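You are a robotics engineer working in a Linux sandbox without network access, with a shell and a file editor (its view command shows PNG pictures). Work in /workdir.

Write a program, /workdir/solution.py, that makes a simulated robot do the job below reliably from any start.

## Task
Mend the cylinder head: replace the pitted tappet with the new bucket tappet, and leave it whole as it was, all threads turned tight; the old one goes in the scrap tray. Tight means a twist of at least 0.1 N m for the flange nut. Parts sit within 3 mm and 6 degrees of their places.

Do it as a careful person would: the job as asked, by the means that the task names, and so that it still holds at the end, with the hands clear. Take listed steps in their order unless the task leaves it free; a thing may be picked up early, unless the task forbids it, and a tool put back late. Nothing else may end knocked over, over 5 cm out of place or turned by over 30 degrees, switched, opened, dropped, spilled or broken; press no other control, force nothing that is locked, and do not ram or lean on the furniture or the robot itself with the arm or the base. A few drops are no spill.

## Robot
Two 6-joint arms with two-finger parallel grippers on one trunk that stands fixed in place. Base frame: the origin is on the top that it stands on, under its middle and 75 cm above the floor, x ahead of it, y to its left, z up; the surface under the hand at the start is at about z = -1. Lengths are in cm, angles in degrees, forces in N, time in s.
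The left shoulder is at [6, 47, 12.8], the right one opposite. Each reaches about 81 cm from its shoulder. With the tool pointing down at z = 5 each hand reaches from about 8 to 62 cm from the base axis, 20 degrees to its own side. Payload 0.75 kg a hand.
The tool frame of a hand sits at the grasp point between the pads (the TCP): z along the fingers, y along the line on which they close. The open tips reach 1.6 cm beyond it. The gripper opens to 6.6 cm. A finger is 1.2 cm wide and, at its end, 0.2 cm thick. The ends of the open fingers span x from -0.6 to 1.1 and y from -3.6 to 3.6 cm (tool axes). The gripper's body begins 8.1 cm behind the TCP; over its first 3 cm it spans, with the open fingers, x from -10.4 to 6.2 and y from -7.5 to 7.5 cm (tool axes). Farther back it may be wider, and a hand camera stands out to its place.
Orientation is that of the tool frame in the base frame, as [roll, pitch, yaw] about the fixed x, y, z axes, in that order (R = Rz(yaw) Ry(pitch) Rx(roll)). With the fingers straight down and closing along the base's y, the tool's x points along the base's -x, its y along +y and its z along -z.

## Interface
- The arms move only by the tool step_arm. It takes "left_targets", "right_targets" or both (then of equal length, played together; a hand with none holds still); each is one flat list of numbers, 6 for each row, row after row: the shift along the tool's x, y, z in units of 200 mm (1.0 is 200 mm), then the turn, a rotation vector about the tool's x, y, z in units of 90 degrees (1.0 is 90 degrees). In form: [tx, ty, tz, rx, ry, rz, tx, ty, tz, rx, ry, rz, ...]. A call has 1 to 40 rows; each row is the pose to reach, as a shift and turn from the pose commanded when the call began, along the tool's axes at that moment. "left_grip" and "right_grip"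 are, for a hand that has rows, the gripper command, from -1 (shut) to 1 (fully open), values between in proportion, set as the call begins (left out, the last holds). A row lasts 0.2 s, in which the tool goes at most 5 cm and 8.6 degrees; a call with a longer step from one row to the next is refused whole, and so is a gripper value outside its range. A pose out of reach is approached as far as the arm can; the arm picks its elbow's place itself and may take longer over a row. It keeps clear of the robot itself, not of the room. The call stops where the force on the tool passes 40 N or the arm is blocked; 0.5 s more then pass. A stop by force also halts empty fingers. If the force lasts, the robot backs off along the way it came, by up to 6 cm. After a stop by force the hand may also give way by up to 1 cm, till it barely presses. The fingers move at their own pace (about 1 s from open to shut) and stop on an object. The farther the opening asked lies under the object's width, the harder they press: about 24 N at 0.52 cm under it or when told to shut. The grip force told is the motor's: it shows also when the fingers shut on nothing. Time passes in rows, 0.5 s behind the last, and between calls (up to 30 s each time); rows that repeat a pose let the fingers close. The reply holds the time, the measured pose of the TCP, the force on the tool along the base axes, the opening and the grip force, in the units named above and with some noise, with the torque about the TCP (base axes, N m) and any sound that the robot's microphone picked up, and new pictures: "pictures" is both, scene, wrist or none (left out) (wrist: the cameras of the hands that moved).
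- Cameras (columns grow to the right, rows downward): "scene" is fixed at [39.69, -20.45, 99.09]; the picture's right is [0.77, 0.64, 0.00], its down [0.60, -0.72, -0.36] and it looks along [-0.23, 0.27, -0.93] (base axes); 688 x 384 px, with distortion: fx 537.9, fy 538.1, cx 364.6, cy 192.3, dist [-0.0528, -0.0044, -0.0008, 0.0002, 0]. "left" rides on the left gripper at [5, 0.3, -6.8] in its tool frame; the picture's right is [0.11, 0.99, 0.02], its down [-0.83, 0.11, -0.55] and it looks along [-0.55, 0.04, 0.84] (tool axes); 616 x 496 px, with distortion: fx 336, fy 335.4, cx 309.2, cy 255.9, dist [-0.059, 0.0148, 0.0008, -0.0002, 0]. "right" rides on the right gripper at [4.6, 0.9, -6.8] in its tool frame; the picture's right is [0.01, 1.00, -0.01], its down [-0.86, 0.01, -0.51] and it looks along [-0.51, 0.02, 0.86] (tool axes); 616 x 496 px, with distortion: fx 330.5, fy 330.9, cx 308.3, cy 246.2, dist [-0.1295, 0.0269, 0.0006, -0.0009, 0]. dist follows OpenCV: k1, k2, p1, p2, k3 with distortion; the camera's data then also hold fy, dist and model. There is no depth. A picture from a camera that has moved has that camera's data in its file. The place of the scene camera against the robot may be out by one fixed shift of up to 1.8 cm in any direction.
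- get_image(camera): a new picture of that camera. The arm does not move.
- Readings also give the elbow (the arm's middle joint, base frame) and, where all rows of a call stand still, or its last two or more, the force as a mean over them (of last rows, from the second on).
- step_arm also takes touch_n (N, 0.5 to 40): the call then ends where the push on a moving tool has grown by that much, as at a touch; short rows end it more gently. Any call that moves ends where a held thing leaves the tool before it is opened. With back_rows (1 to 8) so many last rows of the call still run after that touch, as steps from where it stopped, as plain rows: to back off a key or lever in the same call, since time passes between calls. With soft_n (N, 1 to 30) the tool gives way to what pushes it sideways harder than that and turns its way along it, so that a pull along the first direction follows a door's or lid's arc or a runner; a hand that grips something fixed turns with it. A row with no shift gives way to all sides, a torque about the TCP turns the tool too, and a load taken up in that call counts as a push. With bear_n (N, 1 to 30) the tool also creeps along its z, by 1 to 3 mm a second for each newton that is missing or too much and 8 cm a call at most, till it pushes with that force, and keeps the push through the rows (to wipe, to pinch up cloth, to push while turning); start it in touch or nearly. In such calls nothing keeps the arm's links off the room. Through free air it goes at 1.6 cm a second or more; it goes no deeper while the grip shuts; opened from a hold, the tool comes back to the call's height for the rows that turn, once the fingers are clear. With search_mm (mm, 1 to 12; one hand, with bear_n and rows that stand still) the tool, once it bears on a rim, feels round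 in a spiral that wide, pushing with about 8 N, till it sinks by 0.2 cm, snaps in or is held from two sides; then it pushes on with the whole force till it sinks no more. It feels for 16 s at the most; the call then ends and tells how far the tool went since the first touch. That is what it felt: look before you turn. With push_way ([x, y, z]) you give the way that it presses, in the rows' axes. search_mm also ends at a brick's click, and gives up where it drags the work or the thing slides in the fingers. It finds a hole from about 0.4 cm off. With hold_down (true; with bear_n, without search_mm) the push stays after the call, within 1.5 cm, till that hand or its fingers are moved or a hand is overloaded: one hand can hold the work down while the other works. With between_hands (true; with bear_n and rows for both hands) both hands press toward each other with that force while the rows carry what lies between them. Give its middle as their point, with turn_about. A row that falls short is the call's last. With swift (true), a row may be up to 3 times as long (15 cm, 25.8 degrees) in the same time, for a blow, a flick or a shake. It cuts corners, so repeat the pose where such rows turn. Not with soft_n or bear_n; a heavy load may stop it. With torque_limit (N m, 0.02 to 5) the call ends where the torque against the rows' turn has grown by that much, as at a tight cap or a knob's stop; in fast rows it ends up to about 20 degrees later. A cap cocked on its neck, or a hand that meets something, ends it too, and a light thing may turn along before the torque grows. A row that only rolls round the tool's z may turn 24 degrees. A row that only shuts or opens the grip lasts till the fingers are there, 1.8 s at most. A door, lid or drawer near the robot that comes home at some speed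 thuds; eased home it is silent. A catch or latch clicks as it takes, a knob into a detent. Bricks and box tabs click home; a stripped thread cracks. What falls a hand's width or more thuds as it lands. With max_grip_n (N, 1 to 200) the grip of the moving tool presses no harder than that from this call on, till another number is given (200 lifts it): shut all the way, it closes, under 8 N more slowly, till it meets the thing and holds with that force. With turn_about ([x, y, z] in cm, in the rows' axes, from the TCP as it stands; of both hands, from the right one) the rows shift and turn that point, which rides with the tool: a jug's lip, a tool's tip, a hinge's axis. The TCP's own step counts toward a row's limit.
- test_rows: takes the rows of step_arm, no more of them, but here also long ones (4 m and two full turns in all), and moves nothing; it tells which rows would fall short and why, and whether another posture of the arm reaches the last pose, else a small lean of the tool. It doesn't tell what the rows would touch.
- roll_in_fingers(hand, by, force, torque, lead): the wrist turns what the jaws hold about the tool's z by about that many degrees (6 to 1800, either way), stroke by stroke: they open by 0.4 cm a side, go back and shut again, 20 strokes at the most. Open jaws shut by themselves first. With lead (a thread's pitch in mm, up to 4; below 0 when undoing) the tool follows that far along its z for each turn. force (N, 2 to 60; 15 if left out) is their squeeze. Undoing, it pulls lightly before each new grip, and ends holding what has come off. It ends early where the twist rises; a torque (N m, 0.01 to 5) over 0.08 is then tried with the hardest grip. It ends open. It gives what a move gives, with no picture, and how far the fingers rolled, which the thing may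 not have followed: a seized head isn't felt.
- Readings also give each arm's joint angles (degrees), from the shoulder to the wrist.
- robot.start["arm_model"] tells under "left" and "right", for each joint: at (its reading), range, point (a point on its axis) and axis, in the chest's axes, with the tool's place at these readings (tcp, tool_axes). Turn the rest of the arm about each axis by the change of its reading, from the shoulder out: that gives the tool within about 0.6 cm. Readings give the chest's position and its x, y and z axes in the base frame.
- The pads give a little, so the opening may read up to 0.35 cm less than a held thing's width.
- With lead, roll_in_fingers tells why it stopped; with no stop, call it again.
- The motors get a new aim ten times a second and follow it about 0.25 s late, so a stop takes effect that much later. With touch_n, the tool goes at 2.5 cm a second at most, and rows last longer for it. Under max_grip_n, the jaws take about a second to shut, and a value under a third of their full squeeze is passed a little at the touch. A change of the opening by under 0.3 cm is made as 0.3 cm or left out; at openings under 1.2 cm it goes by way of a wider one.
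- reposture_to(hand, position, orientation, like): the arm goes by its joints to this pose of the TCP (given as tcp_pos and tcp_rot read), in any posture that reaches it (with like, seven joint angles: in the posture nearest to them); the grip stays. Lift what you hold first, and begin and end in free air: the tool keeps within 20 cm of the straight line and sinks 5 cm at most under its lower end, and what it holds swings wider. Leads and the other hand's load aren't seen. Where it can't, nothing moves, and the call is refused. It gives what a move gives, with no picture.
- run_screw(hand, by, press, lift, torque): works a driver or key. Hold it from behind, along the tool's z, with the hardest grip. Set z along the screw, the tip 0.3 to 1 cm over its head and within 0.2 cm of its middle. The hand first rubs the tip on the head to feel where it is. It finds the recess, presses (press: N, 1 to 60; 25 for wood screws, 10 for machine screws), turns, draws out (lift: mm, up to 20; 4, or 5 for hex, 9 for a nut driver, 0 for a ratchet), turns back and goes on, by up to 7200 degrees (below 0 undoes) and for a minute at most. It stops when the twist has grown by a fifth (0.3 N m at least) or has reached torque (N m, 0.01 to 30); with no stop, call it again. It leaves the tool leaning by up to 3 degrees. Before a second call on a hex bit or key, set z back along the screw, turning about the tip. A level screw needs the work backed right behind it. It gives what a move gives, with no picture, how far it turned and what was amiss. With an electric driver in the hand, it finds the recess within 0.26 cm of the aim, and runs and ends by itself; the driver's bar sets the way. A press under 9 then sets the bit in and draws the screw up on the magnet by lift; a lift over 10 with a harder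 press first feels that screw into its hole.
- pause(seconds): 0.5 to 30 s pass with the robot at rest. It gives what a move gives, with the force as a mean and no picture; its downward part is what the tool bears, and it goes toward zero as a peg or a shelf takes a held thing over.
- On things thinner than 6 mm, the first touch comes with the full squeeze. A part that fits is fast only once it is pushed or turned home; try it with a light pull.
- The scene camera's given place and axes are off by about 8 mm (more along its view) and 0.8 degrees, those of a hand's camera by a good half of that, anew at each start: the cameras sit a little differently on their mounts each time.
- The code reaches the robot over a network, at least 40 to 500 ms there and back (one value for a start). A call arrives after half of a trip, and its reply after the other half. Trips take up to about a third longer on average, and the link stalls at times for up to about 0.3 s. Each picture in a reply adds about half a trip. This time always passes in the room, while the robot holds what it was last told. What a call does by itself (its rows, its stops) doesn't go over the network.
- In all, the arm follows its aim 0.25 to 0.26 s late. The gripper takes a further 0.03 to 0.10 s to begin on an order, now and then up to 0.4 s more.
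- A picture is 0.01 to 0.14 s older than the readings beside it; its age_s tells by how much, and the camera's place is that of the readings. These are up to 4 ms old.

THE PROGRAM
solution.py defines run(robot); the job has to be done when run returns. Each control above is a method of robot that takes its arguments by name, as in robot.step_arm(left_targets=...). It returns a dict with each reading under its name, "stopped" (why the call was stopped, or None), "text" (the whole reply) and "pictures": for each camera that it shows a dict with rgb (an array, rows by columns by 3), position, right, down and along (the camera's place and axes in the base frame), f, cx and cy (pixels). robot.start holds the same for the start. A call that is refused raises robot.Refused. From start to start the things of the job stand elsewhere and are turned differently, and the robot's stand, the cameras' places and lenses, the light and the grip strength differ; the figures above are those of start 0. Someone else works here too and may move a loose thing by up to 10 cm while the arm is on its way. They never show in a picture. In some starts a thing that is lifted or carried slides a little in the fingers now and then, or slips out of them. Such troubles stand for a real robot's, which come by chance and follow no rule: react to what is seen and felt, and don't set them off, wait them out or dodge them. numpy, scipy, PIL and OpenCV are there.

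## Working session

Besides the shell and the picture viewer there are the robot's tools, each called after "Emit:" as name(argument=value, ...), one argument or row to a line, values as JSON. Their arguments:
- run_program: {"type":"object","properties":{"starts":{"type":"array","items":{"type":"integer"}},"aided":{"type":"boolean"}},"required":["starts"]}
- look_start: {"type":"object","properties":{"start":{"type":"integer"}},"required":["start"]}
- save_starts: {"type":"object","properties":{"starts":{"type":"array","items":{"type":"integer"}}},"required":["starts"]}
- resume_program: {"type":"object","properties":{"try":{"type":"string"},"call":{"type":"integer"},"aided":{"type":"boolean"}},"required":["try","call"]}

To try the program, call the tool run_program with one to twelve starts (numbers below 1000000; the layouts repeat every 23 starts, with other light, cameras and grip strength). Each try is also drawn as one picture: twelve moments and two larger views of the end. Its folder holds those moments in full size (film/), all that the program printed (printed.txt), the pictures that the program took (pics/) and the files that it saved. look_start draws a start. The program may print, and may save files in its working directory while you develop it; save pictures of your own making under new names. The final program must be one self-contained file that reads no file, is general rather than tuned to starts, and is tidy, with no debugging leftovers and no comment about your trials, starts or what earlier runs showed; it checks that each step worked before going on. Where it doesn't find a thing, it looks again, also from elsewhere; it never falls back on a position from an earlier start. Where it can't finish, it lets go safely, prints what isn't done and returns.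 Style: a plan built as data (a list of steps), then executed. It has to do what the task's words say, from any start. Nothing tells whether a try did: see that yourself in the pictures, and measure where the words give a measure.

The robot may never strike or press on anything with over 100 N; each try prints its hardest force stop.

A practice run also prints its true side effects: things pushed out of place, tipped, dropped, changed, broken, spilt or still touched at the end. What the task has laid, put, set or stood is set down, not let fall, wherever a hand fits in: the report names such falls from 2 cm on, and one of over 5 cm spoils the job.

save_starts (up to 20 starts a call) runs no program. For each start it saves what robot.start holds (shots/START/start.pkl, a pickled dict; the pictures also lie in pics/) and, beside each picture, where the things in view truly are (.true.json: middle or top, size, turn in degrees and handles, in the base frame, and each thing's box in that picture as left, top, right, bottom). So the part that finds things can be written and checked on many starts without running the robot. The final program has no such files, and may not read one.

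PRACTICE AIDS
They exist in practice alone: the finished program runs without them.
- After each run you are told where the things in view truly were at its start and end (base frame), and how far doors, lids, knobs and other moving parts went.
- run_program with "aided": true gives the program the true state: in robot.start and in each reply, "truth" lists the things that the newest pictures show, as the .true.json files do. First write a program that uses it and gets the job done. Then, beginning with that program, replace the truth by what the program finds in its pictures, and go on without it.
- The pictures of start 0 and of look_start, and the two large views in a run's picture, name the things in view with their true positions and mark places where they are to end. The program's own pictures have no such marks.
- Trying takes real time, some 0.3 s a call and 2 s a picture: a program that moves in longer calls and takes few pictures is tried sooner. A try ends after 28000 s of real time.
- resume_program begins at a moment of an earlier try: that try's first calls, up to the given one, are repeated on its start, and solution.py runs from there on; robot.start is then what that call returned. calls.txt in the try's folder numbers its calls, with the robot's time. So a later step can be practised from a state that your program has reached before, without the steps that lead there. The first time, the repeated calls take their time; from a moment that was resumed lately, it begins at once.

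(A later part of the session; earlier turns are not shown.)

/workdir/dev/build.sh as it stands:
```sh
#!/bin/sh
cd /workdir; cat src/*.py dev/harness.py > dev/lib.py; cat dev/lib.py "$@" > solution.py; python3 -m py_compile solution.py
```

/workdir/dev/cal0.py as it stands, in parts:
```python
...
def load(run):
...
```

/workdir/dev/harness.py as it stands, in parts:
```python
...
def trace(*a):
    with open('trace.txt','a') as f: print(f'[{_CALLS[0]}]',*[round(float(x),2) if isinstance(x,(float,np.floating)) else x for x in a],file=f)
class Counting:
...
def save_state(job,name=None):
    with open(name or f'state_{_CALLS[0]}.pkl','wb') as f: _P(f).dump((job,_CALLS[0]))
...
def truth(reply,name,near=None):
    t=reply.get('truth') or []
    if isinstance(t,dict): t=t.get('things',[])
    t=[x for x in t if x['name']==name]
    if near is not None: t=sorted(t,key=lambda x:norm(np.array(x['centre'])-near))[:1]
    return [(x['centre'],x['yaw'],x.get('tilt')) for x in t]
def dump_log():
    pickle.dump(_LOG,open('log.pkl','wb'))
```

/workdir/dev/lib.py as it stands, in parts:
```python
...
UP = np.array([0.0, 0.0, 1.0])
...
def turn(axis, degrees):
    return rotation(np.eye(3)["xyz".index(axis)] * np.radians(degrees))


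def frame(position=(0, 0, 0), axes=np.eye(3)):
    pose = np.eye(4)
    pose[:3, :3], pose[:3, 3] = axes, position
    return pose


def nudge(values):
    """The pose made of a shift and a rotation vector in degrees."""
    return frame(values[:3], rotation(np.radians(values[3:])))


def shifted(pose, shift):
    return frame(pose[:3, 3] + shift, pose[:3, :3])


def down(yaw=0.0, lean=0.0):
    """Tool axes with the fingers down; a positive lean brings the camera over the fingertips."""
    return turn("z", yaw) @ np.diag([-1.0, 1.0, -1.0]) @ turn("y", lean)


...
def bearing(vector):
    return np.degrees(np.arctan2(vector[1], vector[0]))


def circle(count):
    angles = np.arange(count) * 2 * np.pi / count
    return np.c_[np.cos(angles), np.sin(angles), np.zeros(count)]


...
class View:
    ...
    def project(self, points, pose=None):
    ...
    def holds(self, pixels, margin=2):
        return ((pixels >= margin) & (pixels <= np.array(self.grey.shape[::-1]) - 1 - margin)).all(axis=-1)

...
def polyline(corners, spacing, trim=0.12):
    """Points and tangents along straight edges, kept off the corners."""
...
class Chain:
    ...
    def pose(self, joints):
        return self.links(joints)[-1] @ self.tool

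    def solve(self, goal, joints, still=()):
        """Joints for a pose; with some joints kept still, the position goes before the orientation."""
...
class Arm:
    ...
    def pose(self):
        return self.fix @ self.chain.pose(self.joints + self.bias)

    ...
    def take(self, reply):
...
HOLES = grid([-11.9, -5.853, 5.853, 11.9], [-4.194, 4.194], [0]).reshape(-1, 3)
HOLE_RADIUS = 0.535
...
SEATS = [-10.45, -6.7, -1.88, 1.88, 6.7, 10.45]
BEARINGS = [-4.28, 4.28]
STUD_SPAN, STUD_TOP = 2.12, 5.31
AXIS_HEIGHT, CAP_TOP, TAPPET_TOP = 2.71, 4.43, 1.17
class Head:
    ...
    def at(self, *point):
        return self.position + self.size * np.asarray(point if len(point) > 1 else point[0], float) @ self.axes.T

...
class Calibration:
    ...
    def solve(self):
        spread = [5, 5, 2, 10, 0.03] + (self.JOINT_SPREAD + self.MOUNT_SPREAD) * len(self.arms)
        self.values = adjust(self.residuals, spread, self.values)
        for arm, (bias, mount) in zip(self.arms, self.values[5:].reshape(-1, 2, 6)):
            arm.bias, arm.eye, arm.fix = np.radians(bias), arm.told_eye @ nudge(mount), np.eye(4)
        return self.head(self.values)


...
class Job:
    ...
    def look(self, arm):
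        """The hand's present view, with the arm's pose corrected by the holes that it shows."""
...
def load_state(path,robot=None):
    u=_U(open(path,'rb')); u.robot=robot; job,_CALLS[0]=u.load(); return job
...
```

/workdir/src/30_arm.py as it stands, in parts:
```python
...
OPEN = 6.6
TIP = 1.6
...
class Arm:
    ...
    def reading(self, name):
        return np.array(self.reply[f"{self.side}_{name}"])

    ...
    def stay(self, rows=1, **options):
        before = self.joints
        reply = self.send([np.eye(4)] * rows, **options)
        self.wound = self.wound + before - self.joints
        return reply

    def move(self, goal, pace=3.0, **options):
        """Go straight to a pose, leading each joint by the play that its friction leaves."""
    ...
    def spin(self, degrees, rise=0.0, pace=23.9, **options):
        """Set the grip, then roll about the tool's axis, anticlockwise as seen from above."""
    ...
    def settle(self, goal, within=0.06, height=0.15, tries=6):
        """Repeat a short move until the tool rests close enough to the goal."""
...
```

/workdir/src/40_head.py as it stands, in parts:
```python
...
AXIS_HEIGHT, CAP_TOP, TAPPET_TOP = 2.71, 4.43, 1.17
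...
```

```bash
cd /workdir && cat > dev/draw.py <<'EOF'
import sys; sys.path.insert(0,'/workdir/dev')
from lib import *
import lib
def canvas(view,k=2):
    return cv2.resize(np.clip(view.colour,0,255).astype(np.uint8)[...,::-1],None,fx=k,fy=k,interpolation=cv2.INTER_CUBIC)
def dots(im,view,pts,col=(0,255,0),k=2,r=1):
    for p in view.project(np.reshape(pts,(-1,3))):
        if view.holds(p): cv2.circle(im,tuple(np.round(((p+.5)*k-.5)*16).astype(int)),int(r*16),col,-1,cv2.LINE_AA,4)
def crop(im,view,pt,w,k=2):
    c=np.round((view.project(pt)+.5)*k).astype(int); pad=cv2.copyMakeBorder(im,w,w,w,w,cv2.BORDER_CONSTANT)
    c=np.clip(c,0,np.array(im.shape[1::-1]))
    return pad[c[1]:c[1]+2*w,c[0]:c[0]+2*w]
def sheet(ims,out,cols,labels=None):
    h=max(i.shape[0] for i in ims);w=max(i.shape[1] for i in ims);rows=-(-len(ims)//cols)
    S=np.zeros((rows*h,cols*w,3),np.uint8)
    for n,i in enumerate(ims):
        if i.ndim==2: i=cv2.cvtColor(i,cv2.COLOR_GRAY2BGR)
        y,x=n//cols*h,n%cols*w; S[y:y+i.shape[0],x:x+i.shape[1]]=i
        if labels: 
            cv2.putText(S,str(labels[n]),(x+3,y+13),0,.42,(0,0,0),3); cv2.putText(S,str(labels[n]),(x+3,y+13),0,.42,(0,255,255),1)
    cv2.imwrite(out,S)
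EOF
cat > dev/t1.py <<'EOF'
from draw import *
import json,glob
job=load_state('runs/009_start0/state_29.pkl'); h=job.head
ims=[]
for v in job.views[5:11]+job.views[16:22]:
    im=canvas(v)
    for b in BEARINGS:
        for y in(-1,1):
            dots(im,v,h.at([b,y*STUD_SPAN,5.66]+.7*circle(20)),r=.8)
        c=np.array([[-.825,-2.95],[.825,-2.95],[.825,2.95],[-.825,2.95],[-.825,-2.95]])
        dots(im,v,h.at(polyline(np.c_[c+[b,0],np.full(5,CAP_TOP)],.3,0)[0]),(0,0,255),r=.8)
    for x in SEATS: dots(im,v,h.at([x,0,TAPPET_TOP]+1.46*circle(30)),(255,0,255),r=.8)
    for p in HOLES: dots(im,v,h.at(p+HOLE_RADIUS*circle(12)),(0,255,255),r=.8)
    ims.append(crop(im,v,h.at(0,0,3),330)[150:520])
sheet([ims[i] for i in(0,2,3,5,6,8)],'view/a.png',2)
# truth ratios
R=[]
for k in range(23):
    T={}
    for f in glob.glob(f'shots/{k}/pics/*.true.json'):
        for t in json.load(open(f))['things']:
            if 'centre' in t: T[(t['name'],tuple(t['centre']))]=t
    T=list(T.values()); caps=[np.array(t['centre']) for t in T if t['name']=='cam bearing cap']; cam=[t for t in T if t['name']=='camshaft']
    if len(caps)<2 or not cam: continue
    c=np.mean(caps,0); ax=turn('z',cam[0]['yaw']); L=cam[0]['size'][0]
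    loc=lambda t:(np.array(t['centre'])-c)@ax/L*28.41
    taps=sorted(abs(loc(t)[0]) for t in T if 'tappet' in t['name'] and t['centre'][2]>5)
    R.append((abs((caps[0]-c)@ax)[0]/L*28.41,np.mean([abs(loc(t)[1]) for t in T if 'nut' in t['name']]),loc(cam[0])[0],taps))
print(np.mean([r[:3] for r in R],0),np.std([r[:3] for r in R],0),len(R))
t=np.concatenate([r[3] for r in R])
for a,b in((0,4),(4,8),(8,12)): print(t[(t>a)&(t<b)].mean(),t[(t>a)&(t<b)].std())
EOF
python3 dev/t1.py
```

```text
[ 4.28  2.14 -1.56] [0.02 0.01 0.04] 21
1.844063407504496 0.03763238243834034
6.709620460091132 0.03758883480786289
10.411151791821293 0.04025834136576247
```

View /workdir/view/a.png

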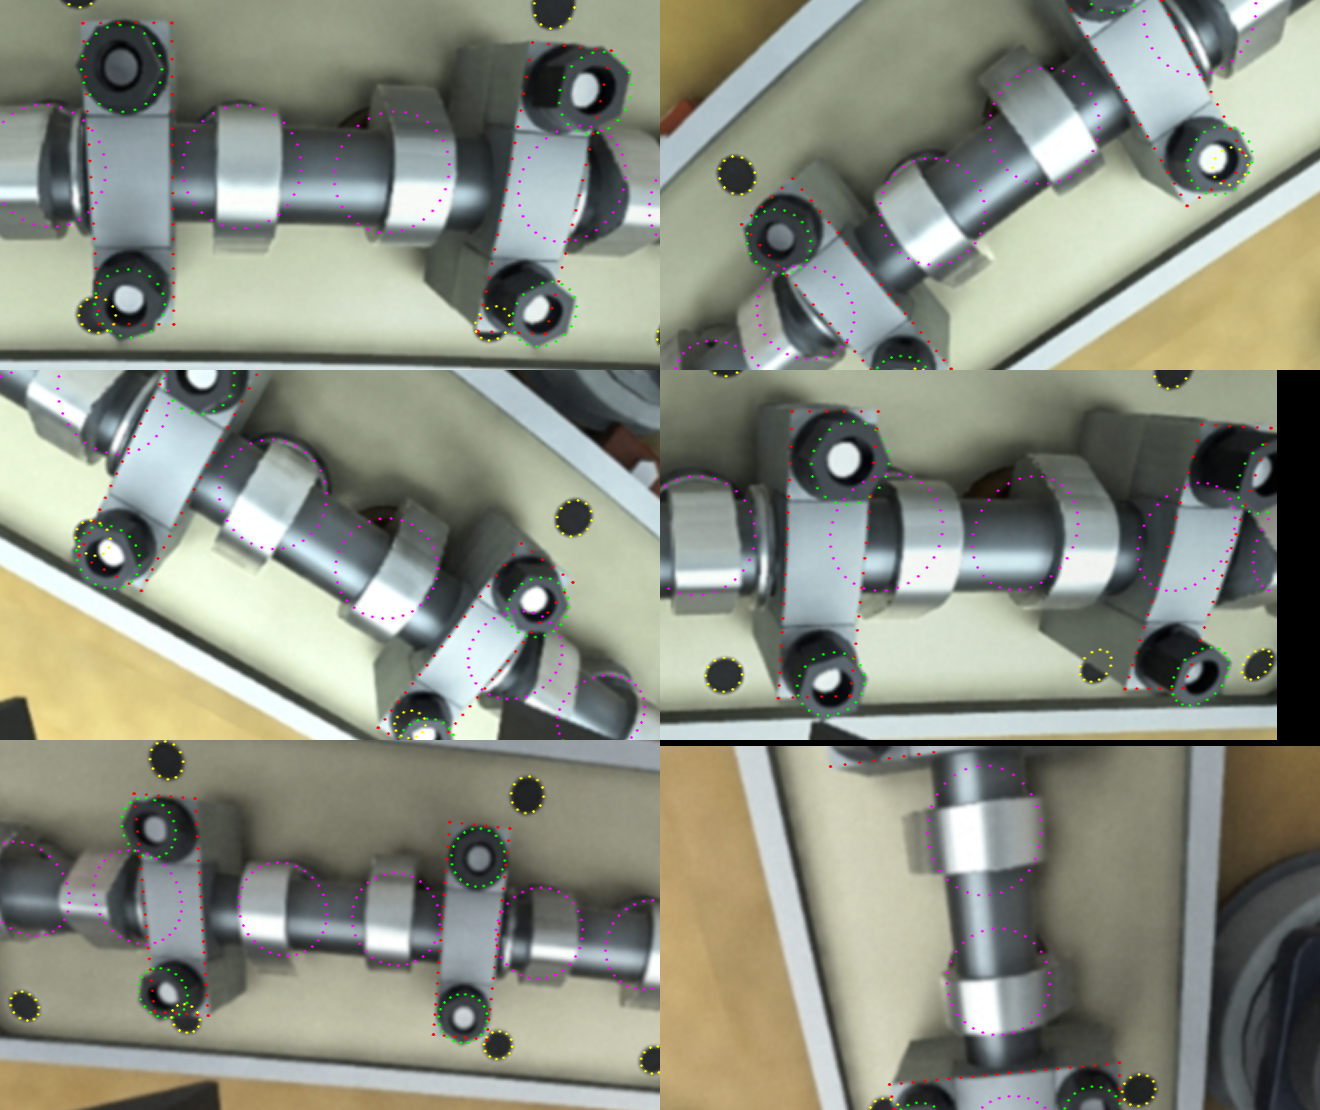

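```bash
cd /workdir && sed -i 's/^SEATS = .*/SEATS = [-10.41, -6.71, -1.85, 1.85, 6.71, 10.41]/; s/^STUD_SPAN, STUD_TOP = .*/STUD_SPAN, STUD_TOP = 2.14, 5.31/' src/40_head.py && cat > dev/exp6.py <<'EOF'
def run(robot):
    robot=Counting(robot); job=load_state('/workdir/runs/009_start0/state_29.pkl',robot)
    h=job.head; arm=job.arms[0]
    def rep(tag,ref,name):
        p=arm.pose
        trace(tag,p[:3,3]-ref,'yaw',bearing(-p[:3,0]),'open',arm.opening,'F',arm.reading('contact_force'),truth(arm.reply,name,p[:3,3]),arm.reply['stopped'],arm.reply['clock'])
    job.parked={}
    try:
        for i,(b,y) in enumerate(product(BEARINGS,(-STUD_SPAN,STUD_SPAN))):
            top=h.at(b,y,5.66); R=down(0)
            arm.move(frame(top+[0,0,6],R),grip=2.6); arm.move(frame(top+[0,0,2.6],R),look=True); job.look(arm)
            arm.settle(frame(top+[0,0,2.1],R),.12,.3)
            g=frame(top+[0,0,0.85],R); arm.move(g,pace=.4); arm.settle(g,.1,.1); job.look(arm); rep('around',top,'flange nut')
            arm.spin(-90,grip=2.6)
            for k in range(12):
                arm.spin(180,0.05,grip=0,look=k<2); 
                if k<2: rep('turned',top,'flange nut')
                arm.spin(-180,grip=2.4)
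            arm.spin(90,grip=0,look=True); job.look(arm); rep('held',top,'flange nut')
            g=arm.pose; below=g[2,3]-h.at(0,0,CAP_TOP+.7)[2]
            arm.move(shifted(g,3*UP),pace=.5,look=True); rep('lifted',top,'flange nut')
            spot=np.array([29,-22+4*i,h.bench+below])
            arm.move(frame([*spot[:2],g[2,3]+3],g[:3,:3])); arm.move(frame(spot+UP,g[:3,:3])); arm.move(frame(spot-.05*UP,g[:3,:3]),pace=.3,look=True); rep('down',spot,'flange nut')
            job.parked['nut',i]=(g,arm.pose)
            arm.stay(grip=2.6); arm.move(shifted(arm.pose,3*UP),pace=1,look=True); rep('released',spot,'flange nut')
            arm.move(frame([*spot[:2],g[2,3]+5],g[:3,:3]))
        save_state(job)
        for i,b in enumerate(BEARINGS):
            top=h.at(b,0,CAP_TOP); R=down(h.yaw)
            g=frame(top+[0,0,TIP-1.2]-R[:,0]*.3,R)
            arm.move(shifted(g,8*UP),grip=OPEN); arm.move(shifted(g,2.5*UP),look=True); job.look(arm)
            arm.settle(shifted(g,1.8*UP),.1,.3); arm.move(g,pace=.4); arm.settle(g,.1,.1); job.look(arm); rep('around',g[:3,3],'cam bearing cap')
            arm.stay(grip=0,look=True); job.look(arm); rep('held',g[:3,3],'cam bearing cap')
            g=arm.pose; below=g[2,3]-h.at(0,0,AXIS_HEIGHT)[2]
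            arm.move(shifted(g,1.5*UP),pace=.3,look=True); rep('half',g[:3,3],'cam bearing cap')
            arm.move(shifted(g,4*UP),pace=.3,look=True); rep('lifted',g[:3,3],'cam bearing cap')
            spot=np.array([29,-5+5*i,h.bench+below])
            arm.move(frame([*spot[:2],g[2,3]+4],g[:3,:3])); arm.move(frame(spot+UP,g[:3,:3])); arm.move(frame(spot-.05*UP,g[:3,:3]),pace=.3,look=True); rep('down',spot,'cam bearing cap')
            job.parked['cap',i]=(g,arm.pose)
            arm.stay(grip=OPEN); arm.move(shifted(arm.pose,3*UP),pace=1,look=True); rep('released',spot,'cam bearing cap')
            arm.move(frame([*spot[:2],g[2,3]+8],g[:3,:3]))
        save_state(job)
    finally: dump_log()
EOF
dev/build.sh dev/exp6.py
```

```text
(no output)
```

Emit:
resume_program(
  try="009_start0",
  call=29,
  aided=true,
)

```text
start 0: the program ran to its end; ended at 529 s after 201 calls; force stops 1, the hardest at 51 N; side effects: none; picture: runs/012_start0/film.png
truly, at the start (base frame, cm): bucket tappet middle [13.3, -15.1, 7.9], turned 93.0 degrees; bucket tappet middle [13.1, -11.4, 7.9], turned 93.0 degrees; bucket tappet middle [29.9, 6.3, 0.3], turned 49.0 degrees; bucket tappet middle [12.5, 1.7, 7.9], turned 93.0 degrees; bucket tappet middle [12.4, 5.4, 7.9], turned 93.0 degrees; camshaft middle [12.9, -6.4, 10.8], turned 93.0 degrees; cam bearing cap middle [13.0, -9.1, 11.5], turned 93.0 degrees; cam bearing cap middle [12.6, -0.6, 11.5], turned 93.0 degrees; flange nut middle [15.1, -9.0, 13.2], turned -100.0 degrees; flange nut middle [10.9, -9.1, 13.1], turned -119.0 degrees; flange nut middle [14.7, -0.5, 13.0], turned 93.0 degrees; flange nut middle [10.5, -0.7, 13.0], turned 93.0 degrees; pitted tappet middle [12.7, -3.0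, 7.9], turned 93.0 degrees; scrap tray top [8.6, 18.5, -0.6], turned 167.0 degrees; camshaft rest middle [24.3, -37.2, 1.1], turned 73.0 degrees; red scrap tray middle [8.6, 18.5, 0.3], turned -13.0 degrees
truly, at the end (base frame, cm): bucket tappet middle [12.9, -6.7, 7.9], turned 93.0 degrees; bucket tappet middle [29.9, 6.3, 0.3], turned 49.0 degrees; bucket tappet middle [12.5, 1.7, 7.9], turned 93.0 degrees; bucket tappet middle [12.4, 5.4, 7.9], turned 93.0 degrees; camshaft middle [12.9, -6.4, 10.8], turned 93.0 degrees; cam bearing cap middle [29.0, -5.0, -0.1], turned 92.0 degrees; cam bearing cap middle [12.6, -0.6, 11.5], turned 92.0 degrees; flange nut middle [29.8, -21.8, -0.4], turned -30.0 degrees; flange nut middle [29.4, -17.9, -0.4], turned -32.0 degrees; flange nut middle [14.7, -0.5, 13.0], turned -7.0 degrees; flange nut middle [29.2, -9.6, -0.4], turned 31.0 degrees; pitted tappet middle [12.7, -3.0, 7.9], turned 93.0 degrees; scrap tray top [8.6, 18.5, -0.6], turned 167.0 degrees; red scrap tray middle [8.6, 18.5, 0.3], turned -13.0 degrees; camshaft rest middle [24.3, -37.2, 1.1], turned 73.0 degrees
```

```bash
cd /workdir; grep -v look $(ls -d runs/* | tail -1)/trace.txt
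```

```text
[37] around [-0.08  0.    0.74] yaw -0.0 open 2.6 F [-3.1 -8.  -4.9] [([15.1, -9.0, 13.2], -100.0, 0)] None 87.8
[39] turned [-0.04 -0.19  0.91] yaw 89.3 open 1.17 F [-1.2 -7.2  5.2] [([15.1, -9.0, 13.2], 59.0, 0)] None 92.2
[41] turned [-0.04 -0.13  0.98] yaw 89.4 open 1.17 F [-2.5 -9.8  0.4] [([15.1, -9.0, 13.3], -121.0, 0)] None 97.7
[63] held [-0.36  0.17  1.56] yaw -1.03 open 1.17 F [-3.6 -7.5  3.3] [([15.1, -8.9, 13.7], -31.0, 0)] None 157.6
[64] lifted [-0.28  0.23  4.7 ] yaw -0.5 open 1.17 F [-0.3  0.2 -9. ] [([15.2, -8.8, 16.9], -30.0, 1)] None 160.0
[67] down [0.14 0.06 0.07] yaw -0.61 open 1.17 F [ 1.9  0.8 10. ] [([29.8, -21.8, -0.4], -30.0, 0)] None 166.8
[69] released [0.25 0.22 2.94] yaw -0.91 open 2.55 F [ 0.  -1.3 -9. ] [([29.8, -21.8, -0.4], -30.0, 0)] None 170.6
[76] around [-0.04  0.03  0.93] yaw -0.1 open 2.55 F [ -1.5 -10.1  -6.2] [([10.9, -9.1, 13.1], -119.0, 0)] None 182.4
[78] turned [-0.06 -0.02  0.99] yaw 89.19 open 1.17 F [ -3.4 -15.   -2. ] [([10.9, -9.1, 13.1], 59.0, 0)] None 186.9
[80] turned [-0.04 -0.06  1.17] yaw 89.01 open 1.17 F [ -2.5 -14.1   0.4] [([10.9, -9.1, 13.2], -121.0, 0)] None 192.4
[102] held [-0.28  0.15  1.78] yaw -1.08 open 1.17 F [ -1.5 -10.6   0.6] [([10.9, -9.1, 13.7], -32.0, 0)] None 252.3
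[103] lifted [-0.16  0.48  4.79] yaw -0.55 open 1.17 F [ 0.6  1.  -8.3] [([11.1, -8.8, 16.7], -32.0, 0)] None 254.7
[106] down [-0.14 -0.02  0.07] yaw -1.11 open 1.17 F [ 1.9  2.2 10.9] [([29.4, -17.9, -0.4], -32.0, 0)] None 261.5
[108] released [-0.27 -0.17  2.83] yaw -0.63 open 2.55 F [ -1.   -0.2 -10. ] [([29.4, -17.9, -0.4], -32.0, 0)] None 265.2
[121] around [-0.02  0.04  0.88] yaw -0.07 open 2.55 F [0.  4.2 6.4] [([14.7, -0.5, 13.0], 93.0, 0)] None 283.4
[123] turned [ 0.13 -0.12  0.72] yaw -27.38 open 1.28 F [1.1 2.4 3.2] [([14.7, -0.5, 13.0], -8.0, 0)] stopped in row 6 (right hand): the held thing left the tool; the commanded pose is now the measured one 287.3
[125] turned [-0.06 -0.04  0.73] yaw 85.2 open 1.19 F [-1.2 -1.6  0. ] [([14.7, -0.5, 13.0], -8.0, 0)] None 291.8
[147] held [-1.83 -0.15  1.39] yaw 39.68 open 0.0 F [-0.7 -0.3 -0.4] [([14.7, -0.5, 13.0], -7.0, 0)] None 352.7
[148] lifted [-1.88 -0.24  3.92] yaw 40.39 open 0.0 F [-0.1 -9.1 -7.5] [([14.7, -0.5, 13.0], -7.0, 0)] None 355.1
[151] down [-0.09 -0.11 -0.07] yaw 39.85 open 0.0 F [2.2 3.8 4.5] [([29.4, -17.9, -0.4], -32.0, 0)] None 361.8
[153] released [-0.08 -0.21  3.13] yaw 39.95 open 2.6 F [-0.7  0.2 -9. ] [([29.4, -17.9, -0.4], -32.0, 0)] None 365.7
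[161] around [-0.05 -0.01  0.68] yaw 0.06 open 2.6 F [ -1.  -10.1  -3.8] [([10.5, -0.7, 13.1], -67.0, 0)] None 378.1
[163] turned [-0.03 -0.03  0.86] yaw 91.15 open 1.17 F [ -1.2 -14.1  -0.4] [([10.5, -0.7, 13.1], 121.0, 0)] None 382.6
[165] turned [-0.03 -0.03  0.99] yaw 90.95 open 1.17 F [-1.7 -9.3  1.9] [([10.5, -0.7, 13.2], -59.0, 0)] None 388.1
[187] held [-0.04  0.01  1.64] yaw 0.12 open 1.17 F [-1.5 -8.2 -0.2] [([10.5, -0.7, 13.7], 31.0, 1)] None 447.7
[188] lifted [-0.01  0.04  4.49] yaw 0.74 open 1.17 F [ -1.6 -14.3  -9.7] [([10.5, -0.7, 16.6], 32.0, 0)] None 450.1
[191] down [-0.02 -0.03  0.05] yaw -0.04 open 1.17 F [ 4.4  5.7 14.1] [([29.2, -9.6, -0.4], 31.0, 0)] None 457.0
[193] released [-0.08 -0.12  2.63] yaw 0.04 open 2.55 F [ 1.9  0.1 -8.5] [([29.2, -9.6, -0.4], 31.0, 0)] None 460.7
[202] around [-0.   -0.02 -0.07] yaw 91.93 open 6.56 F [0.  0.4 1.4] [([13.0, -9.1, 11.5], 93.0, 0)] None 476.7
[203] held [-0.   -0.02 -0.07] yaw 91.93 open 5.72 F [1.2 7.7 6.6] [([13.0, -9.1, 11.5], 93.0, 0)] None 478.4
[204] half [-0.05 -0.06  1.24] yaw 91.97 open 5.72 F [-0.3  0.5 -9.4] [([13.0, -9.1, 12.8], 93.0, 0)] None 480.6
[205] lifted [-0.04 -0.13  4.09] yaw 92.19 open 5.72 F [-1.2  0.3 -8.7] [([13.0, -9.2, 15.6], 93.0, 0)] None 483.8
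[208] down [-0.13  0.12  0.09] yaw 91.82 open 5.72 F [0.1 1.5 8. ] [([29.0, -5.0, -0.1], 92.0, 0)] None 490.1
[210] released [-0.02 -0.06  2.48] yaw 92.0 open 6.6 F [-1.3 -0.8 -9.4] [([29.0, -5.0, -0.1], 92.0, 0)] None 493.8
[221] around [-0.    0.07  0.05] yaw 91.91 open 6.6 F [-1.3 -9.8 -5.8] [([12.6, -0.6, 11.5], 92.0, 0)] None 509.5
[222] held [-0.03  0.06  0.06] yaw 91.83 open 5.74 F [ -1.2 -11.8  -3. ] [([12.6, -0.6, 11.5], 92.0, 0)] None 511.2
[223] half [-0.02 -0.01  0.22] yaw 91.56 open 5.79 F [  0.2  -9.8 -30.1] [([12.6, -0.6, 11.5], 92.0, 0)] None 513.4
[224] lifted [-0.03  0.06  4.11] yaw 91.77 open 0.0 F [ 0.6 -2.6  0. ] [([12.6, -0.6, 11.5], 92.0, 0)] stopped in row 10 (right hand): the held thing left the tool; the commanded pose is now the measured one 516.4
[227] down [-0.04  0.08 -0.28] yaw 91.79 open 0.0 F [0.5 0.8 5.2] [([29.0, -5.0, -0.1], 92.0, 0)] None 523.0
[229] released [-0.03  0.05  2.16] yaw 91.88 open 6.6 F [-0.9 -1.1 -8.4] [([29.0, -5.0, -0.1], 92.0, 0)] None 526.9
```

```bash
cd /workdir; sed -n '92,120p' runs/012_start0/raw.txt | cut -c1-330; grep -n "stopped\|blocked" runs/012_start0/raw.txt | cut -c1-60
```

```text
121 step_arm right {'pictures': 'wrist'} 283.4 [14.24, 0.07, 14.33] [179.0, 1.2, 178.4] [0.0, 4.2, 6.4] [-0.33, -0.05, -0.02] 2.55 0.1 None []
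122 step_arm right {'right_grip': -0.21} 285.1 [14.23, -0.04, 14.06] [178.7, -0.6, 89.4] [0.9, 6.4, 5.9] [-0.33, 0.03, 0.0] 2.55 0.0 None []
123 step_arm right {'right_grip': -1.0, 'pictures': 'wrist'} 287.3 [14.39, -0.09, 14.17] [178.7, 0.9, 151.1] [1.1, 2.4, 3.2] [0.36, -0.01, -0.05] 1.28 23.9 stopped in row 6 (right hand): the held thing left the tool; the commanded pose is now the measured one ['stopped in row 6 (right hand): the held thing left the tool; the com
124 step_arm right {'right_grip': -0.27} 289.1 [14.22, -0.09, 14.17] [179.0, -0.8, 85.9] [-2.3, -6.7, -4.5] [0.25, -0.11, 0.03] 2.44 0.1 None ['right hand out of reach, approached as far as the arm can: row 4 (row 4: joint 6 at its end (1 is at the shoulder); short by 0.1 cm and 3.0 degrees)']
125 step_arm right {'right_grip': -1.0, 'pictures': 'wrist'} 291.8 [14.2, -0.01, 14.18] [-179.2, 1.1, -96.3] [-1.2, -1.6, 0.0] [0.31, -0.08, -0.27] 1.19 24.0 None []
126 step_arm right {'right_grip': -0.27} 294.6 [14.31, -0.11, 14.15] [178.8, -0.8, 85.9] [1.2, 9.0, 4.3] [-0.32, 0.02, 0.03] 2.38 0.1 None []
127 step_arm right {'right_grip': -1.0} 297.3 [14.19, -0.08, 14.17] [-179.1, 1.0, -96.4] [-0.8, -2.3, 0.1] [0.36, 0.0, -0.21] 1.19 23.9 None []
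128 step_arm right {'right_grip': -0.27} 299.9 [14.26, -0.15, 14.18] [178.9, -0.7, 86.0] [0.0, 3.6, -0.8] [0.05, -0.01, 0.02] 2.38 0.1 None []
129 step_arm right {'right_grip': -1.0} 302.8 [14.19, -0.02, 14.24] [-179.2, 1.1, -96.3] [0.1, 0.8, 0.5] [0.34, -0.13, -0.21] 1.19 23.9 None []
130 step_arm right {'right_grip': -0.27} 305.5 [14.27, -0.04, 14.2] [178.9, -1.0, 85.9] [0.8, 6.2, 2.5] [-0.15, 0.07, 0.03] 2.38 0.0 None []
131 step_arm right {'right_grip': -1.0} 308.2 [14.16, -0.08, 14.3] [-179.1, 0.9, -96.2] [-1.7, -6.8, 1.0] [0.4, -0.07, -0.17] 1.19 23.5 None []
132 step_arm right {'right_grip': -0.27} 310.9 [14.25, -0.09, 14.32] [178.9, -0.8, 86.0] [1.1, 8.4, 3.2] [-0.36, -0.03, -0.03] 2.38 0.1 None []
133 step_arm right {'right_grip': -1.0} 313.6 [14.16, -0.14, 14.3] [-179.2, 0.7, -96.1] [0.4, 3.4, 0.7] [-0.27, 0.12, -0.16] 1.19 24.0 None []
134 step_arm right {'right_grip': -0.27} 316.3 [14.23, -0.16, 14.3] [179.0, -0.6, 85.7] [1.1, 3.6, 2.1] [-0.28, 0.11, 0.01] 2.38 0.0 None []
135 step_arm right {'right_grip': -1.0} 319.0 [14.17, -0.14, 14.4] [-179.1, 0.7, -96.2] [-1.4, -3.9, -0.9] [-0.13, 0.16, -0.2] 1.19 23.7 None []
136 step_arm right {'right_grip': -0.27} 321.7 [14.2, -0.14, 14.4] [178.9, -0.6, 86.1] [-1.9, -5.4, -2.6] [0.02, -0.04, 0.01] 2.38 0.0 None []
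137 step_arm right {'right_grip': -1.0} 324.6 [14.17, -0.09, 14.44] [-179.2, 0.8, -96.3] [-0.1, -4.0, 0.7] [0.41, 0.0, -0.21] 1.19 24.4 None []
138 step_arm right {'right_grip': -0.27} 327.3 [14.2, -0.12, 14.41] [179.0, -0.7, 85.8] [-0.5, -3.4, -2.6] [0.19, 0.07, 0.01] 2.38 0.1 None []
139 step_arm right {'right_grip': -1.0} 330.2 [14.1, -1.03, 14.49] [-179.0, -1.5, -103.8] [-1.2, -6.1, -3.3] [0.12, -0.06, 0.06] 0.0 19.1 stopped in row 9 (right hand): the force on the tool passed its limit at 51 N (the readings are from after the stop); the commanded pose is now the measured one ['stops so far: 1, the hardest 
140 step_arm right {'right_grip': -0.27} 333.2 [12.38, -0.23, 14.54] [-179.6, -0.3, 128.8] [0.0, 2.9, 0.9] [-0.21, 0.0, 0.02] 2.4 0.1 stopped in row 9 (right hand): the arm was blocked (hand on something outside); the commanded pose is now the measured one ['right hand out of reach, approached as far as the arm can: row 9 (row 9
141 step_arm right {'right_grip': -1.0} 336.1 [12.37, -0.27, 14.51] [179.5, 0.3, -51.7] [-1.2, -2.2, -1.7] [0.27, -0.13, -0.05] 0.0 18.9 None ['stops so far: 2, the hardest at 51 N']
142 step_arm right {'right_grip': -0.27} 339.0 [12.42, -0.19, 14.7] [-179.8, -0.4, 129.6] [-0.2, -11.6, -4.2] [0.37, 0.01, 0.01] 2.4 0.1 None ['stops so far: 2, the hardest at 51 N']
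143 step_arm right {'right_grip': -1.0} 341.9 [12.38, -0.24, 14.7] [179.6, 0.4, -51.7] [0.7, 1.7, 1.4] [-0.15, 0.02, -0.03] 0.0 19.0 None ['stops so far: 2, the hardest at 51 N']
144 step_arm right {'right_grip': -0.27} 344.8 [12.37, -0.27, 14.77] [-179.6, -0.4, 129.5] [0.7, 3.1, 3.4] [-0.27, -0.07, -0.04] 2.4 0.0 None ['stops so far: 2, the hardest at 51 N']
145 step_arm right {'right_grip': -1.0} 347.7 [12.37, -0.35, 14.68] [179.5, 0.2, -51.9] [-2.4, -9.8, -3.7] [0.27, -0.06, 0.0] 0.0 19.7 None ['stops so far: 2, the hardest at 51 N']
146 step_arm right {'right_grip': -0.27} 350.6 [12.33, -0.37, 14.8] [-179.5, -0.1, 129.4] [-1.2, -9.5, -3.3] [0.01, 0.05, 0.02] 2.4 0.1 None ['stops so far: 2, the hardest at 51 N']
147 step_arm right {'right_grip': -1.0, 'pictures': 'wrist'} 352.7 [12.34, -0.29, 14.77] [179.7, -0.3, -141.7] [-0.7, -0.3, -0.4] [-0.02, -0.04, 0.01] 0.0 18.9 None ['stops so far: 2, the hardest at 51 N']
148 step_arm right {'pictures': 'wrist'} 355.1 [12.3, -0.38, 17.3] [-179.8, -0.8, -141.1] [-0.1, -9.1, -7.5] [0.37, -0.06, 0.03] 0.0 18.8 None ['stops so far: 2, the hardest at 51 N']
149 step_arm right {} 357.7 [29.05, -13.66, 18.55] [179.4, -0.3, -141.9] [9.1, 15.4, 4.2] [-0.25, 0.25, -0.03] 0.0 18.8 None ['stops so far: 2, the hardest at 51 N']
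94:123 step_arm right {'right_grip': -1.0, 'pictures': 'wris
110:139 step_arm right {'right_grip': -1.0} 330.2 [14.1, -1.
111:140 step_arm right {'right_grip': -0.27} 333.2 [12.38, -
195:224 step_arm right {'pictures': 'wrist'} 516.4 [12.03, 0
```

```bash
cd /workdir && cat > dev/kin4.py <<'EOF'
import sys; sys.path.insert(0,'dev')
from lib import *
job=load_state('runs/009_start0/state_29.pkl'); arm=job.arms[0]; ch=arm.chain
L=pickle.load(open('runs/012_start0/log.pkl','rb'))
cmd=ch.pose(arm.joints+arm.wound); q=arm.joints
for n,name,k,r in L:
    rows=np.reshape(k['right_targets'],(-1,6)); c0=ch.solve(cmd,q); cmd=cmd@nudge(rows[-1]*[20,20,20,90,90,90])
    q0=q; arm.take(r); q=arm.joints
    if r['stopped']: cmd=ch.pose(q); print('STOP')
    c=ch.solve(cmd,q)
    if abs(rows[-1,5])<.9 and (n<122 or n>147): print(n,len(rows),'dq',np.degrees(q-q0),'e',np.degrees(c-q))
EOF
python3 dev/kin4.py
```

```text
30 13 dq [ 47.52  34.01 -17.2   -2.01 -15.15  45.91] e [ 0.18  0.44 -1.36  0.51  0.03  0.16]
31 2 dq [ 0.13  0.08  5.13  0.83 -6.48  0.13] e [ 0.13 -0.19 -0.68  0.59 -0.02 -0.09]
32 2 dq [-0.03 -0.05  0.59 -0.39 -1.22 -0.04] e [-0.16 -0.14 -0.68  0.45  0.12 -0.15]
33 6 dq [ 0.08  0.95  0.88 -0.   -1.31  0.13] e [-0.17  0.26 -0.12  0.76 -0.26 -0.3 ]
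34 2 dq [-0.05 -0.05  0.14  0.31 -0.04 -0.12] e [-0.22 -0.21  0.12  0.54 -0.37 -0.28]
35 2 dq [ 0.01 -0.03  0.53 -0.3  -0.05  0.1 ] e [-0.29 -0.23 -0.11  0.41 -0.52 -0.38]
36 2 dq [-0.    0.08 -0.13  0.16 -0.23 -0.04] e [-0.35 -0.34 -1.    0.53 -0.5  -0.42]
37 1 dq [0. 0. 0. 0. 0. 0.] e [-0.35 -0.34 -1.    0.53 -0.5  -0.42]
64 8 dq [ 0.02 -1.52 -4.1  -0.22  4.65 -0.45] e [-0.41 -1.43 -1.22  0.5   0.29 -0.43]
65 9 dq [-30.27  -8.31  10.54   0.58  -0.97 -30.21] e [-0.3  -1.39  0.04  0.34  0.01 -0.25]
66 8 dq [  0.19  12.38  18.19  -0.1  -30.64   0.36] e [ 0.22  0.85 -0.31  0.15 -0.33  0.19]
67 6 dq [ 0.11  1.38  0.25 -0.72 -1.95  0.11] e [ 0.15  0.91 -0.12  0.57 -0.36  0.16]
68 1 dq [ 0.02 -0.05  0.05 -0.1  -0.07  0.09] e [ 0.13  0.96 -0.17  0.67 -0.3   0.07]
69 5 dq [ 0.07 -3.18 -2.33  0.03  5.59  0.33] e [-0.05 -1.72 -0.49  0.58  0.05 -0.24]
70 8 dq [ -0.53 -12.08 -18.72   0.36  30.73  -0.33] e [-0.03 -1.15 -0.69  0.64 -0.04  0.06]
71 10 dq [36.55  8.42 -8.38 -0.69  0.63 35.21] e [-0.15  0.67 -0.92  0.51 -0.38 -0.12]
72 4 dq [-0.64  0.93  5.31  0.64 -6.9  -0.47] e [-0.19  0.43  0.08  0.6  -0.7  -0.37]
73 2 dq [ 0.48 -0.02  0.82 -0.01 -0.8   0.4 ] e [-0.03 -0.08  0.02  0.53 -0.81  0.22]
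74 6 dq [-0.01  0.52  2.05  0.02 -3.06  0.43] e [-0.33  0.56 -0.49  0.51 -0.02 -0.03]
75 2 dq [-0.04 -0.02 -0.49 -0.02  0.81 -0.04] e [-0.39  0.06 -1.24  0.49  0.17 -0.13]
76 1 dq [-0.   -0.   -0.01  0.    0.02 -0.  ] e [-0.39  0.07 -1.22  0.49  0.15 -0.13]
103 8 dq [ 0.02 -0.72 -4.91 -0.25  5.1  -0.45] e [-0.52 -1.91 -0.68  0.62  0.06 -0.53]
104 9 dq [-32.02  -2.07   2.97   0.59  -0.05 -31.88] e [-0.45  0.37 -0.69  0.5   0.1  -0.52]
105 8 dq [  0.09  11.53  17.31  -0.28 -28.9    0.59] e [ 0.19  0.21  0.46  0.42 -0.57 -0.26]
106 6 dq [ 0.24  0.67  1.29 -0.02 -2.32 -0.03] e [ 0.14  0.61  0.11  0.23 -0.45 -0.33]
107 1 dq [ 0.07  0.   -0.02 -0.18  0.05  0.19] e [ 0.06  0.61  0.14  0.41 -0.5  -0.52]
108 5 dq [ 0.2  -3.35 -1.41 -0.4   4.97 -0.05] e [-0.16 -1.59 -1.15  0.74  0.2  -0.44]
109 8 dq [ -0.23  -9.42 -20.62   0.43  29.66  -0.24] e [-0.49 -1.89 -0.68  0.58  0.37 -0.15]
110 10 dq [ 28.26  20.22 -27.15  -0.39   7.52  27.39] e [-0.25  0.26 -0.94  0.16 -0.17 -0.04]
111 4 dq [-0.2   0.08  6.21 -0.08 -7.21 -0.02] e [-0.6  -0.3   0.18  0.64 -0.74 -0.37]
112 2 dq [-0.16 -0.09  1.14  0.23 -1.22 -0.15] e [-0.49 -0.19 -0.02  0.78 -0.6  -0.16]
113 2 dq [ 0.02  0.48 -0.92  0.34  0.89 -0.02] e [-0.13  0.33 -0.9   0.56 -0.17  0.05]
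114 6 dq [ 0.1   0.06  2.75 -0.29 -2.95  0.09] e [-0.13 -0.24 -0.21  0.49 -0.43  0.06]
115 2 dq [ 0.02 -0.01  0.01 -0.   -0.    0.02] e [-0.25 -0.24 -1.47  0.73  0.28  0.05]
116 2 dq [ 0.   -0.01 -0.82  0.04  0.53  0.18] e [-0.45 -0.23 -0.98  0.78  0.03 -0.12]
117 2 dq [ 0.03 -0.03  0.88 -0.03 -0.64  0.06] e [-0.51 -0.19 -0.42  0.81 -0.02 -0.28]
118 2 dq [-0.1  -0.06 -0.64 -0.01  0.79 -0.11] e [-0.5  -0.13 -0.95  0.86 -0.11 -0.26]
119 2 dq [-0.05  0.07 -0.03  0.06 -0.44 -0.06] e [-0.38 -0.24  0.23  0.89 -0.6  -0.21]
120 2 dq [-0.01 -0.    0.27  0.29 -0.13 -0.04] e [-0.16 -0.23  0.28  0.59 -0.4  -0.15]
121 1 dq [ 0.  0. -0. -0.  0.  0.] e [-0.16 -0.23  0.28  0.59 -0.4  -0.15]
STOP
STOP
STOP
148 8 dq [ 0.04 -0.03 -4.79 -0.02  5.53 -0.52] e [-0.05 -0.17 -1.18  0.06  0.75  0.21]
149 9 dq [-27.11 -13.94  18.11   0.24  -4.77 -26.36] e [ 0.32 -1.12  0.23 -0.37 -0.26  0.06]
150 8 dq [  0.9   11.86  17.51  -0.   -28.71  -0.42] e [ 0.14  0.54  0.43 -0.92 -0.08  0.37]
151 6 dq [-0.25  0.6   1.01 -0.58 -1.47  0.08] e [-0.2   0.61  0.25 -0.82 -0.18  0.41]
152 1 dq [-0.02  0.03 -0.05  0.27  0.06 -0.18] e [-0.19  0.58  0.3  -1.09 -0.24  0.59]
153 5 dq [-0.15 -3.57 -1.55 -0.2   4.96 -0.02] e [ 0.09 -1.08 -0.71 -0.66  0.16  0.54]
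154 8 dq [  0.27  -8.43 -19.95  -0.1   28.41   1.05] e [ 0.18 -1.27 -0.52 -0.67  0.05  0.51]
155 10 dq [ 30.01  12.44 -16.63  -2.01   3.13  69.97] e [ 0.09  0.71 -0.71 -0.15  0.33  0.32]
156 2 dq [-0.08  0.02  5.52  0.31 -5.83  0.18] e [-0.14  0.14  0.17  0.39  0.03 -0.06]
157 2 dq [-0.02  0.03  0.54  0.41 -0.75  0.06] e [-0.11  0.11  0.64  0.37 -0.46 -0.29]
158 6 dq [-0.01 -0.03  2.54  0.22 -2.91 -0.39] e [-0.1   0.15  0.9   0.08 -0.79 -0.23]
159 2 dq [ 0.02  0.04  0.53 -0.3  -0.68  0.07] e [-0.11  0.12  0.69  0.13 -0.51 -0.14]
160 2 dq [-0.   -0.03 -0.04  0.2   0.18 -0.03] e [-0.11  0.14 -0.3   0.04  0.02 -0.11]
161 1 dq [0. 0. 0. 0. 0. 0.] e [-0.11  0.14 -0.3   0.04  0.02 -0.11]
188 8 dq [ 0.02  0.04 -5.53 -0.12  5.97 -0.55] e [ 0.03  0.1  -0.48 -0.12  0.33  1.68]
189 9 dq [-26.77  -5.75   8.33   0.89  -2.41 -26.49] e [-0.1  -0.6   1.39 -0.43 -0.67  1.65]
190 8 dq [ -0.05   9.44  17.4   -0.21 -27.3   -0.24] e [ 0.26 -0.49  2.7  -0.94 -1.59  2.5 ]
191 7 dq [ 0.22  0.44  1.8  -0.05 -2.37  0.36] e [ 0.3  -0.13  2.36 -1.09 -1.35  2.51]
192 1 dq [-0.03  0.01 -0.04  0.1   0.08 -0.08] e [ 0.33 -0.14  2.4  -1.2  -1.43  2.59]
193 5 dq [ 0.08 -2.39 -1.67 -0.29  4.49  0.22] e [ 0.25 -2.83  1.49 -0.84 -0.68  2.3 ]
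194 8 dq [ -0.11  -8.27 -20.    -0.01  27.78   0.37] e [ 0.65 -2.77  1.04 -0.97 -0.02  2.31]
196 4 dq [ -1.02   2.02   8.2    0.77 -10.13  -1.42] e [ 0.68  0.68  0.53  0.08 -0.34  2.37]
197 2 dq [ 0.52  0.02  1.14  0.21 -1.29  1.9 ] e [ 0.97  0.2   0.62 -0.07 -0.53  2.56]
198 7 dq [ 0.26  0.96  2.73 -0.28 -4.03  0.13] e [ 0.66  0.64  0.42 -0.12 -0.01  2.12]
199 2 dq [-0.07 -0.01 -0.8   0.32  1.46 -0.2 ] e [ 0.5   0.14  0.11 -0.07 -0.28  1.98]
200 2 dq [-0.03 -0.01  0.4  -0.23 -0.93  0.06] e [ 0.37  0.14  0.89 -0.19 -0.52  1.87]
201 2 dq [-0.13  0.02  0.13  0.06  0.16 -0.25] e [ 0.36  0.11  0.86 -0.1  -0.14  1.98]
202 1 dq [ 0.01  0.04 -0.06 -0.02  0.12  0.01] e [ 0.35  0.06  0.92 -0.09 -0.26  1.98]
203 1 dq [0. 0. 0. 0. 0. 0.] e [ 0.35  0.06  0.92 -0.09 -0.26  1.98]
204 7 dq [ 0.11 -0.77 -1.41 -0.09  2.17  0.08] e [ 0.34 -1.41 -0.37 -0.08  0.4   1.93]
205 12 dq [-0.11 -1.28 -3.88  0.13  5.17 -0.36] e [ 0.35 -1.12 -0.57 -0.1   0.32  2.25]
206 8 dq [-18.83  19.02 -27.72   0.08   9.03 -18.83] e [ 0.13 -0.77  2.   -0.32 -0.96  1.96]
207 7 dq [  0.52   6.64  18.08   0.07 -24.84   0.98] e [ 0.11 -0.27  1.98 -0.64 -1.33  1.99]
208 6 dq [ 0.04  0.74  0.51 -0.41 -1.67  0.05] e [-0.4  -0.1   1.98 -0.52 -1.32  1.24]
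209 1 dq [-0.   -0.02  0.04 -0.1  -0.07 -0.05] e [-0.4  -0.08  1.94 -0.42 -1.25  1.3 ]
210 5 dq [-0.25 -1.96 -1.59  0.19  3.95 -0.42] e [-0.04 -2.77  1.07 -0.63 -0.47  1.74]
211 8 dq [ -0.    -6.03 -24.47   0.08  29.92  -0.22] e [ 0.02 -0.83  1.84 -0.52 -0.77  1.76]
212 8 dq [20.6  -1.34  3.15 -0.26 -1.79 20.83] e [ 0.4   0.24  0.03 -0.25  0.3   2.1 ]
213 4 dq [ 0.53  0.08 10.2  -0.07 -9.76  0.81] e [-0.08 -0.09  1.07  0.13 -0.46  1.38]
214 2 dq [-0.42 -0.02  1.18  0.3  -1.13 -0.32] e [-0.31 -0.28  1.11  0.09 -0.62  0.99]
215 7 dq [-0.16 -0.04  3.69  0.19 -4.35 -0.89] e [-0.06 -0.23  0.9  -0.2  -0.64  1.51]
216 2 dq [-0.    0.05 -0.01 -0.25 -0.56  0.46] e [ 0.12 -0.32 -0.03 -0.2  -0.17  1.9 ]
217 2 dq [ 0.03  0.   -0.29 -0.    1.09  0.1 ] e [ 0.28 -0.31  0.07 -0.11 -0.24  1.76]
218 2 dq [ 0.1   0.04  0.43  0.04 -0.77 -0.08] e [ 0.33 -0.33  0.52 -0.12 -0.41  1.8 ]
219 2 dq [ 0.01 -0.03  0.01 -0.    0.02  0.01] e [ 0.37 -0.3  -0.6  -0.15  0.25  1.82]
220 2 dq [ 0.05 -0.02 -0.46 -0.07  0.26  0.05] e [ 0.37 -0.29 -0.5  -0.09  0.22  1.78]
221 1 dq [-0.01 -0.07  0.1   0.01 -0.13 -0.  ] e [ 0.37 -0.21 -0.6  -0.1   0.34  1.78]
222 1 dq [ 0.05  0.04 -0.08 -0.02  0.15  0.15] e [ 0.32 -0.25 -0.51 -0.09  0.2   1.63]
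223 7 dq [ 0.02  0.49 -1.19  0.    1.52  0.28] e [ 0.32 -2.7  -1.46 -0.13  1.32  1.37]
STOP
224 15 dq [-0.05 -1.74 -4.73  0.19  5.08 -0.29] e [0. 0. 0. 0. 0. 0.]
225 8 dq [-18.38  13.3  -21.33   0.4    8.92 -18.45] e [ 0.07  0.86 -0.69 -0.5   0.3   0.04]
226 7 dq [  0.14   3.77  20.76  -0.53 -24.98   0.1 ] e [ 0.23  1.27 -0.18 -0.4  -0.16  0.55]
227 7 dq [ 0.12  1.49  0.38  0.07 -1.83  0.24] e [ 0.13  1.02 -0.19 -0.17  0.15  0.32]
228 1 dq [-0.01 -0.02 -0.03 -0.09  0.23 -0.08] e [ 0.14  1.04 -0.16 -0.08 -0.08  0.4 ]
229 5 dq [-0.05 -1.28 -2.51  0.23  4.32 -0.13] e [ 0.16 -1.82 -0.55 -0.45  0.45  0.52]
230 8 dq [  0.05  -1.16 -32.94  -0.08  33.09   0.34] e [ 0.16  0.29  0.26 -0.46 -0.11  0.11]
```

```bash
cd /workdir
cat > dev/exp7.py <<'EOF'
def run(robot):
    robot=Counting(robot); job=load_state('/workdir/runs/009_start0/state_29.pkl',robot)
    h=job.head; arm=job.arms[0]; arm.take(robot.start)
    top=h.at(4.28,-STUD_SPAN,5.66); other=h.at(4.28,STUD_SPAN,5.66)
    def rep(tag):
        p=arm.pose
        trace(tag,p[:3,3]-top,'yaw',bearing(-p[:3,0]),'open',arm.opening,'F',arm.reading('contact_force'),'T',arm.reading('torque')[2],truth(arm.reply,'flange nut',top),truth(arm.reply,'flange nut',other),truth(arm.reply,'cam bearing cap',other),arm.reply['stopped'])
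    arm.spin(-90,grip=2.6,look=True); rep('start')
    arm.stay(grip=0,look=True); rep('shut')
    for k in range(12):
        arm.spin(10,look=True); rep('turned')
EOF
dev/build.sh dev/exp7.py
```

```text
(no output)
```

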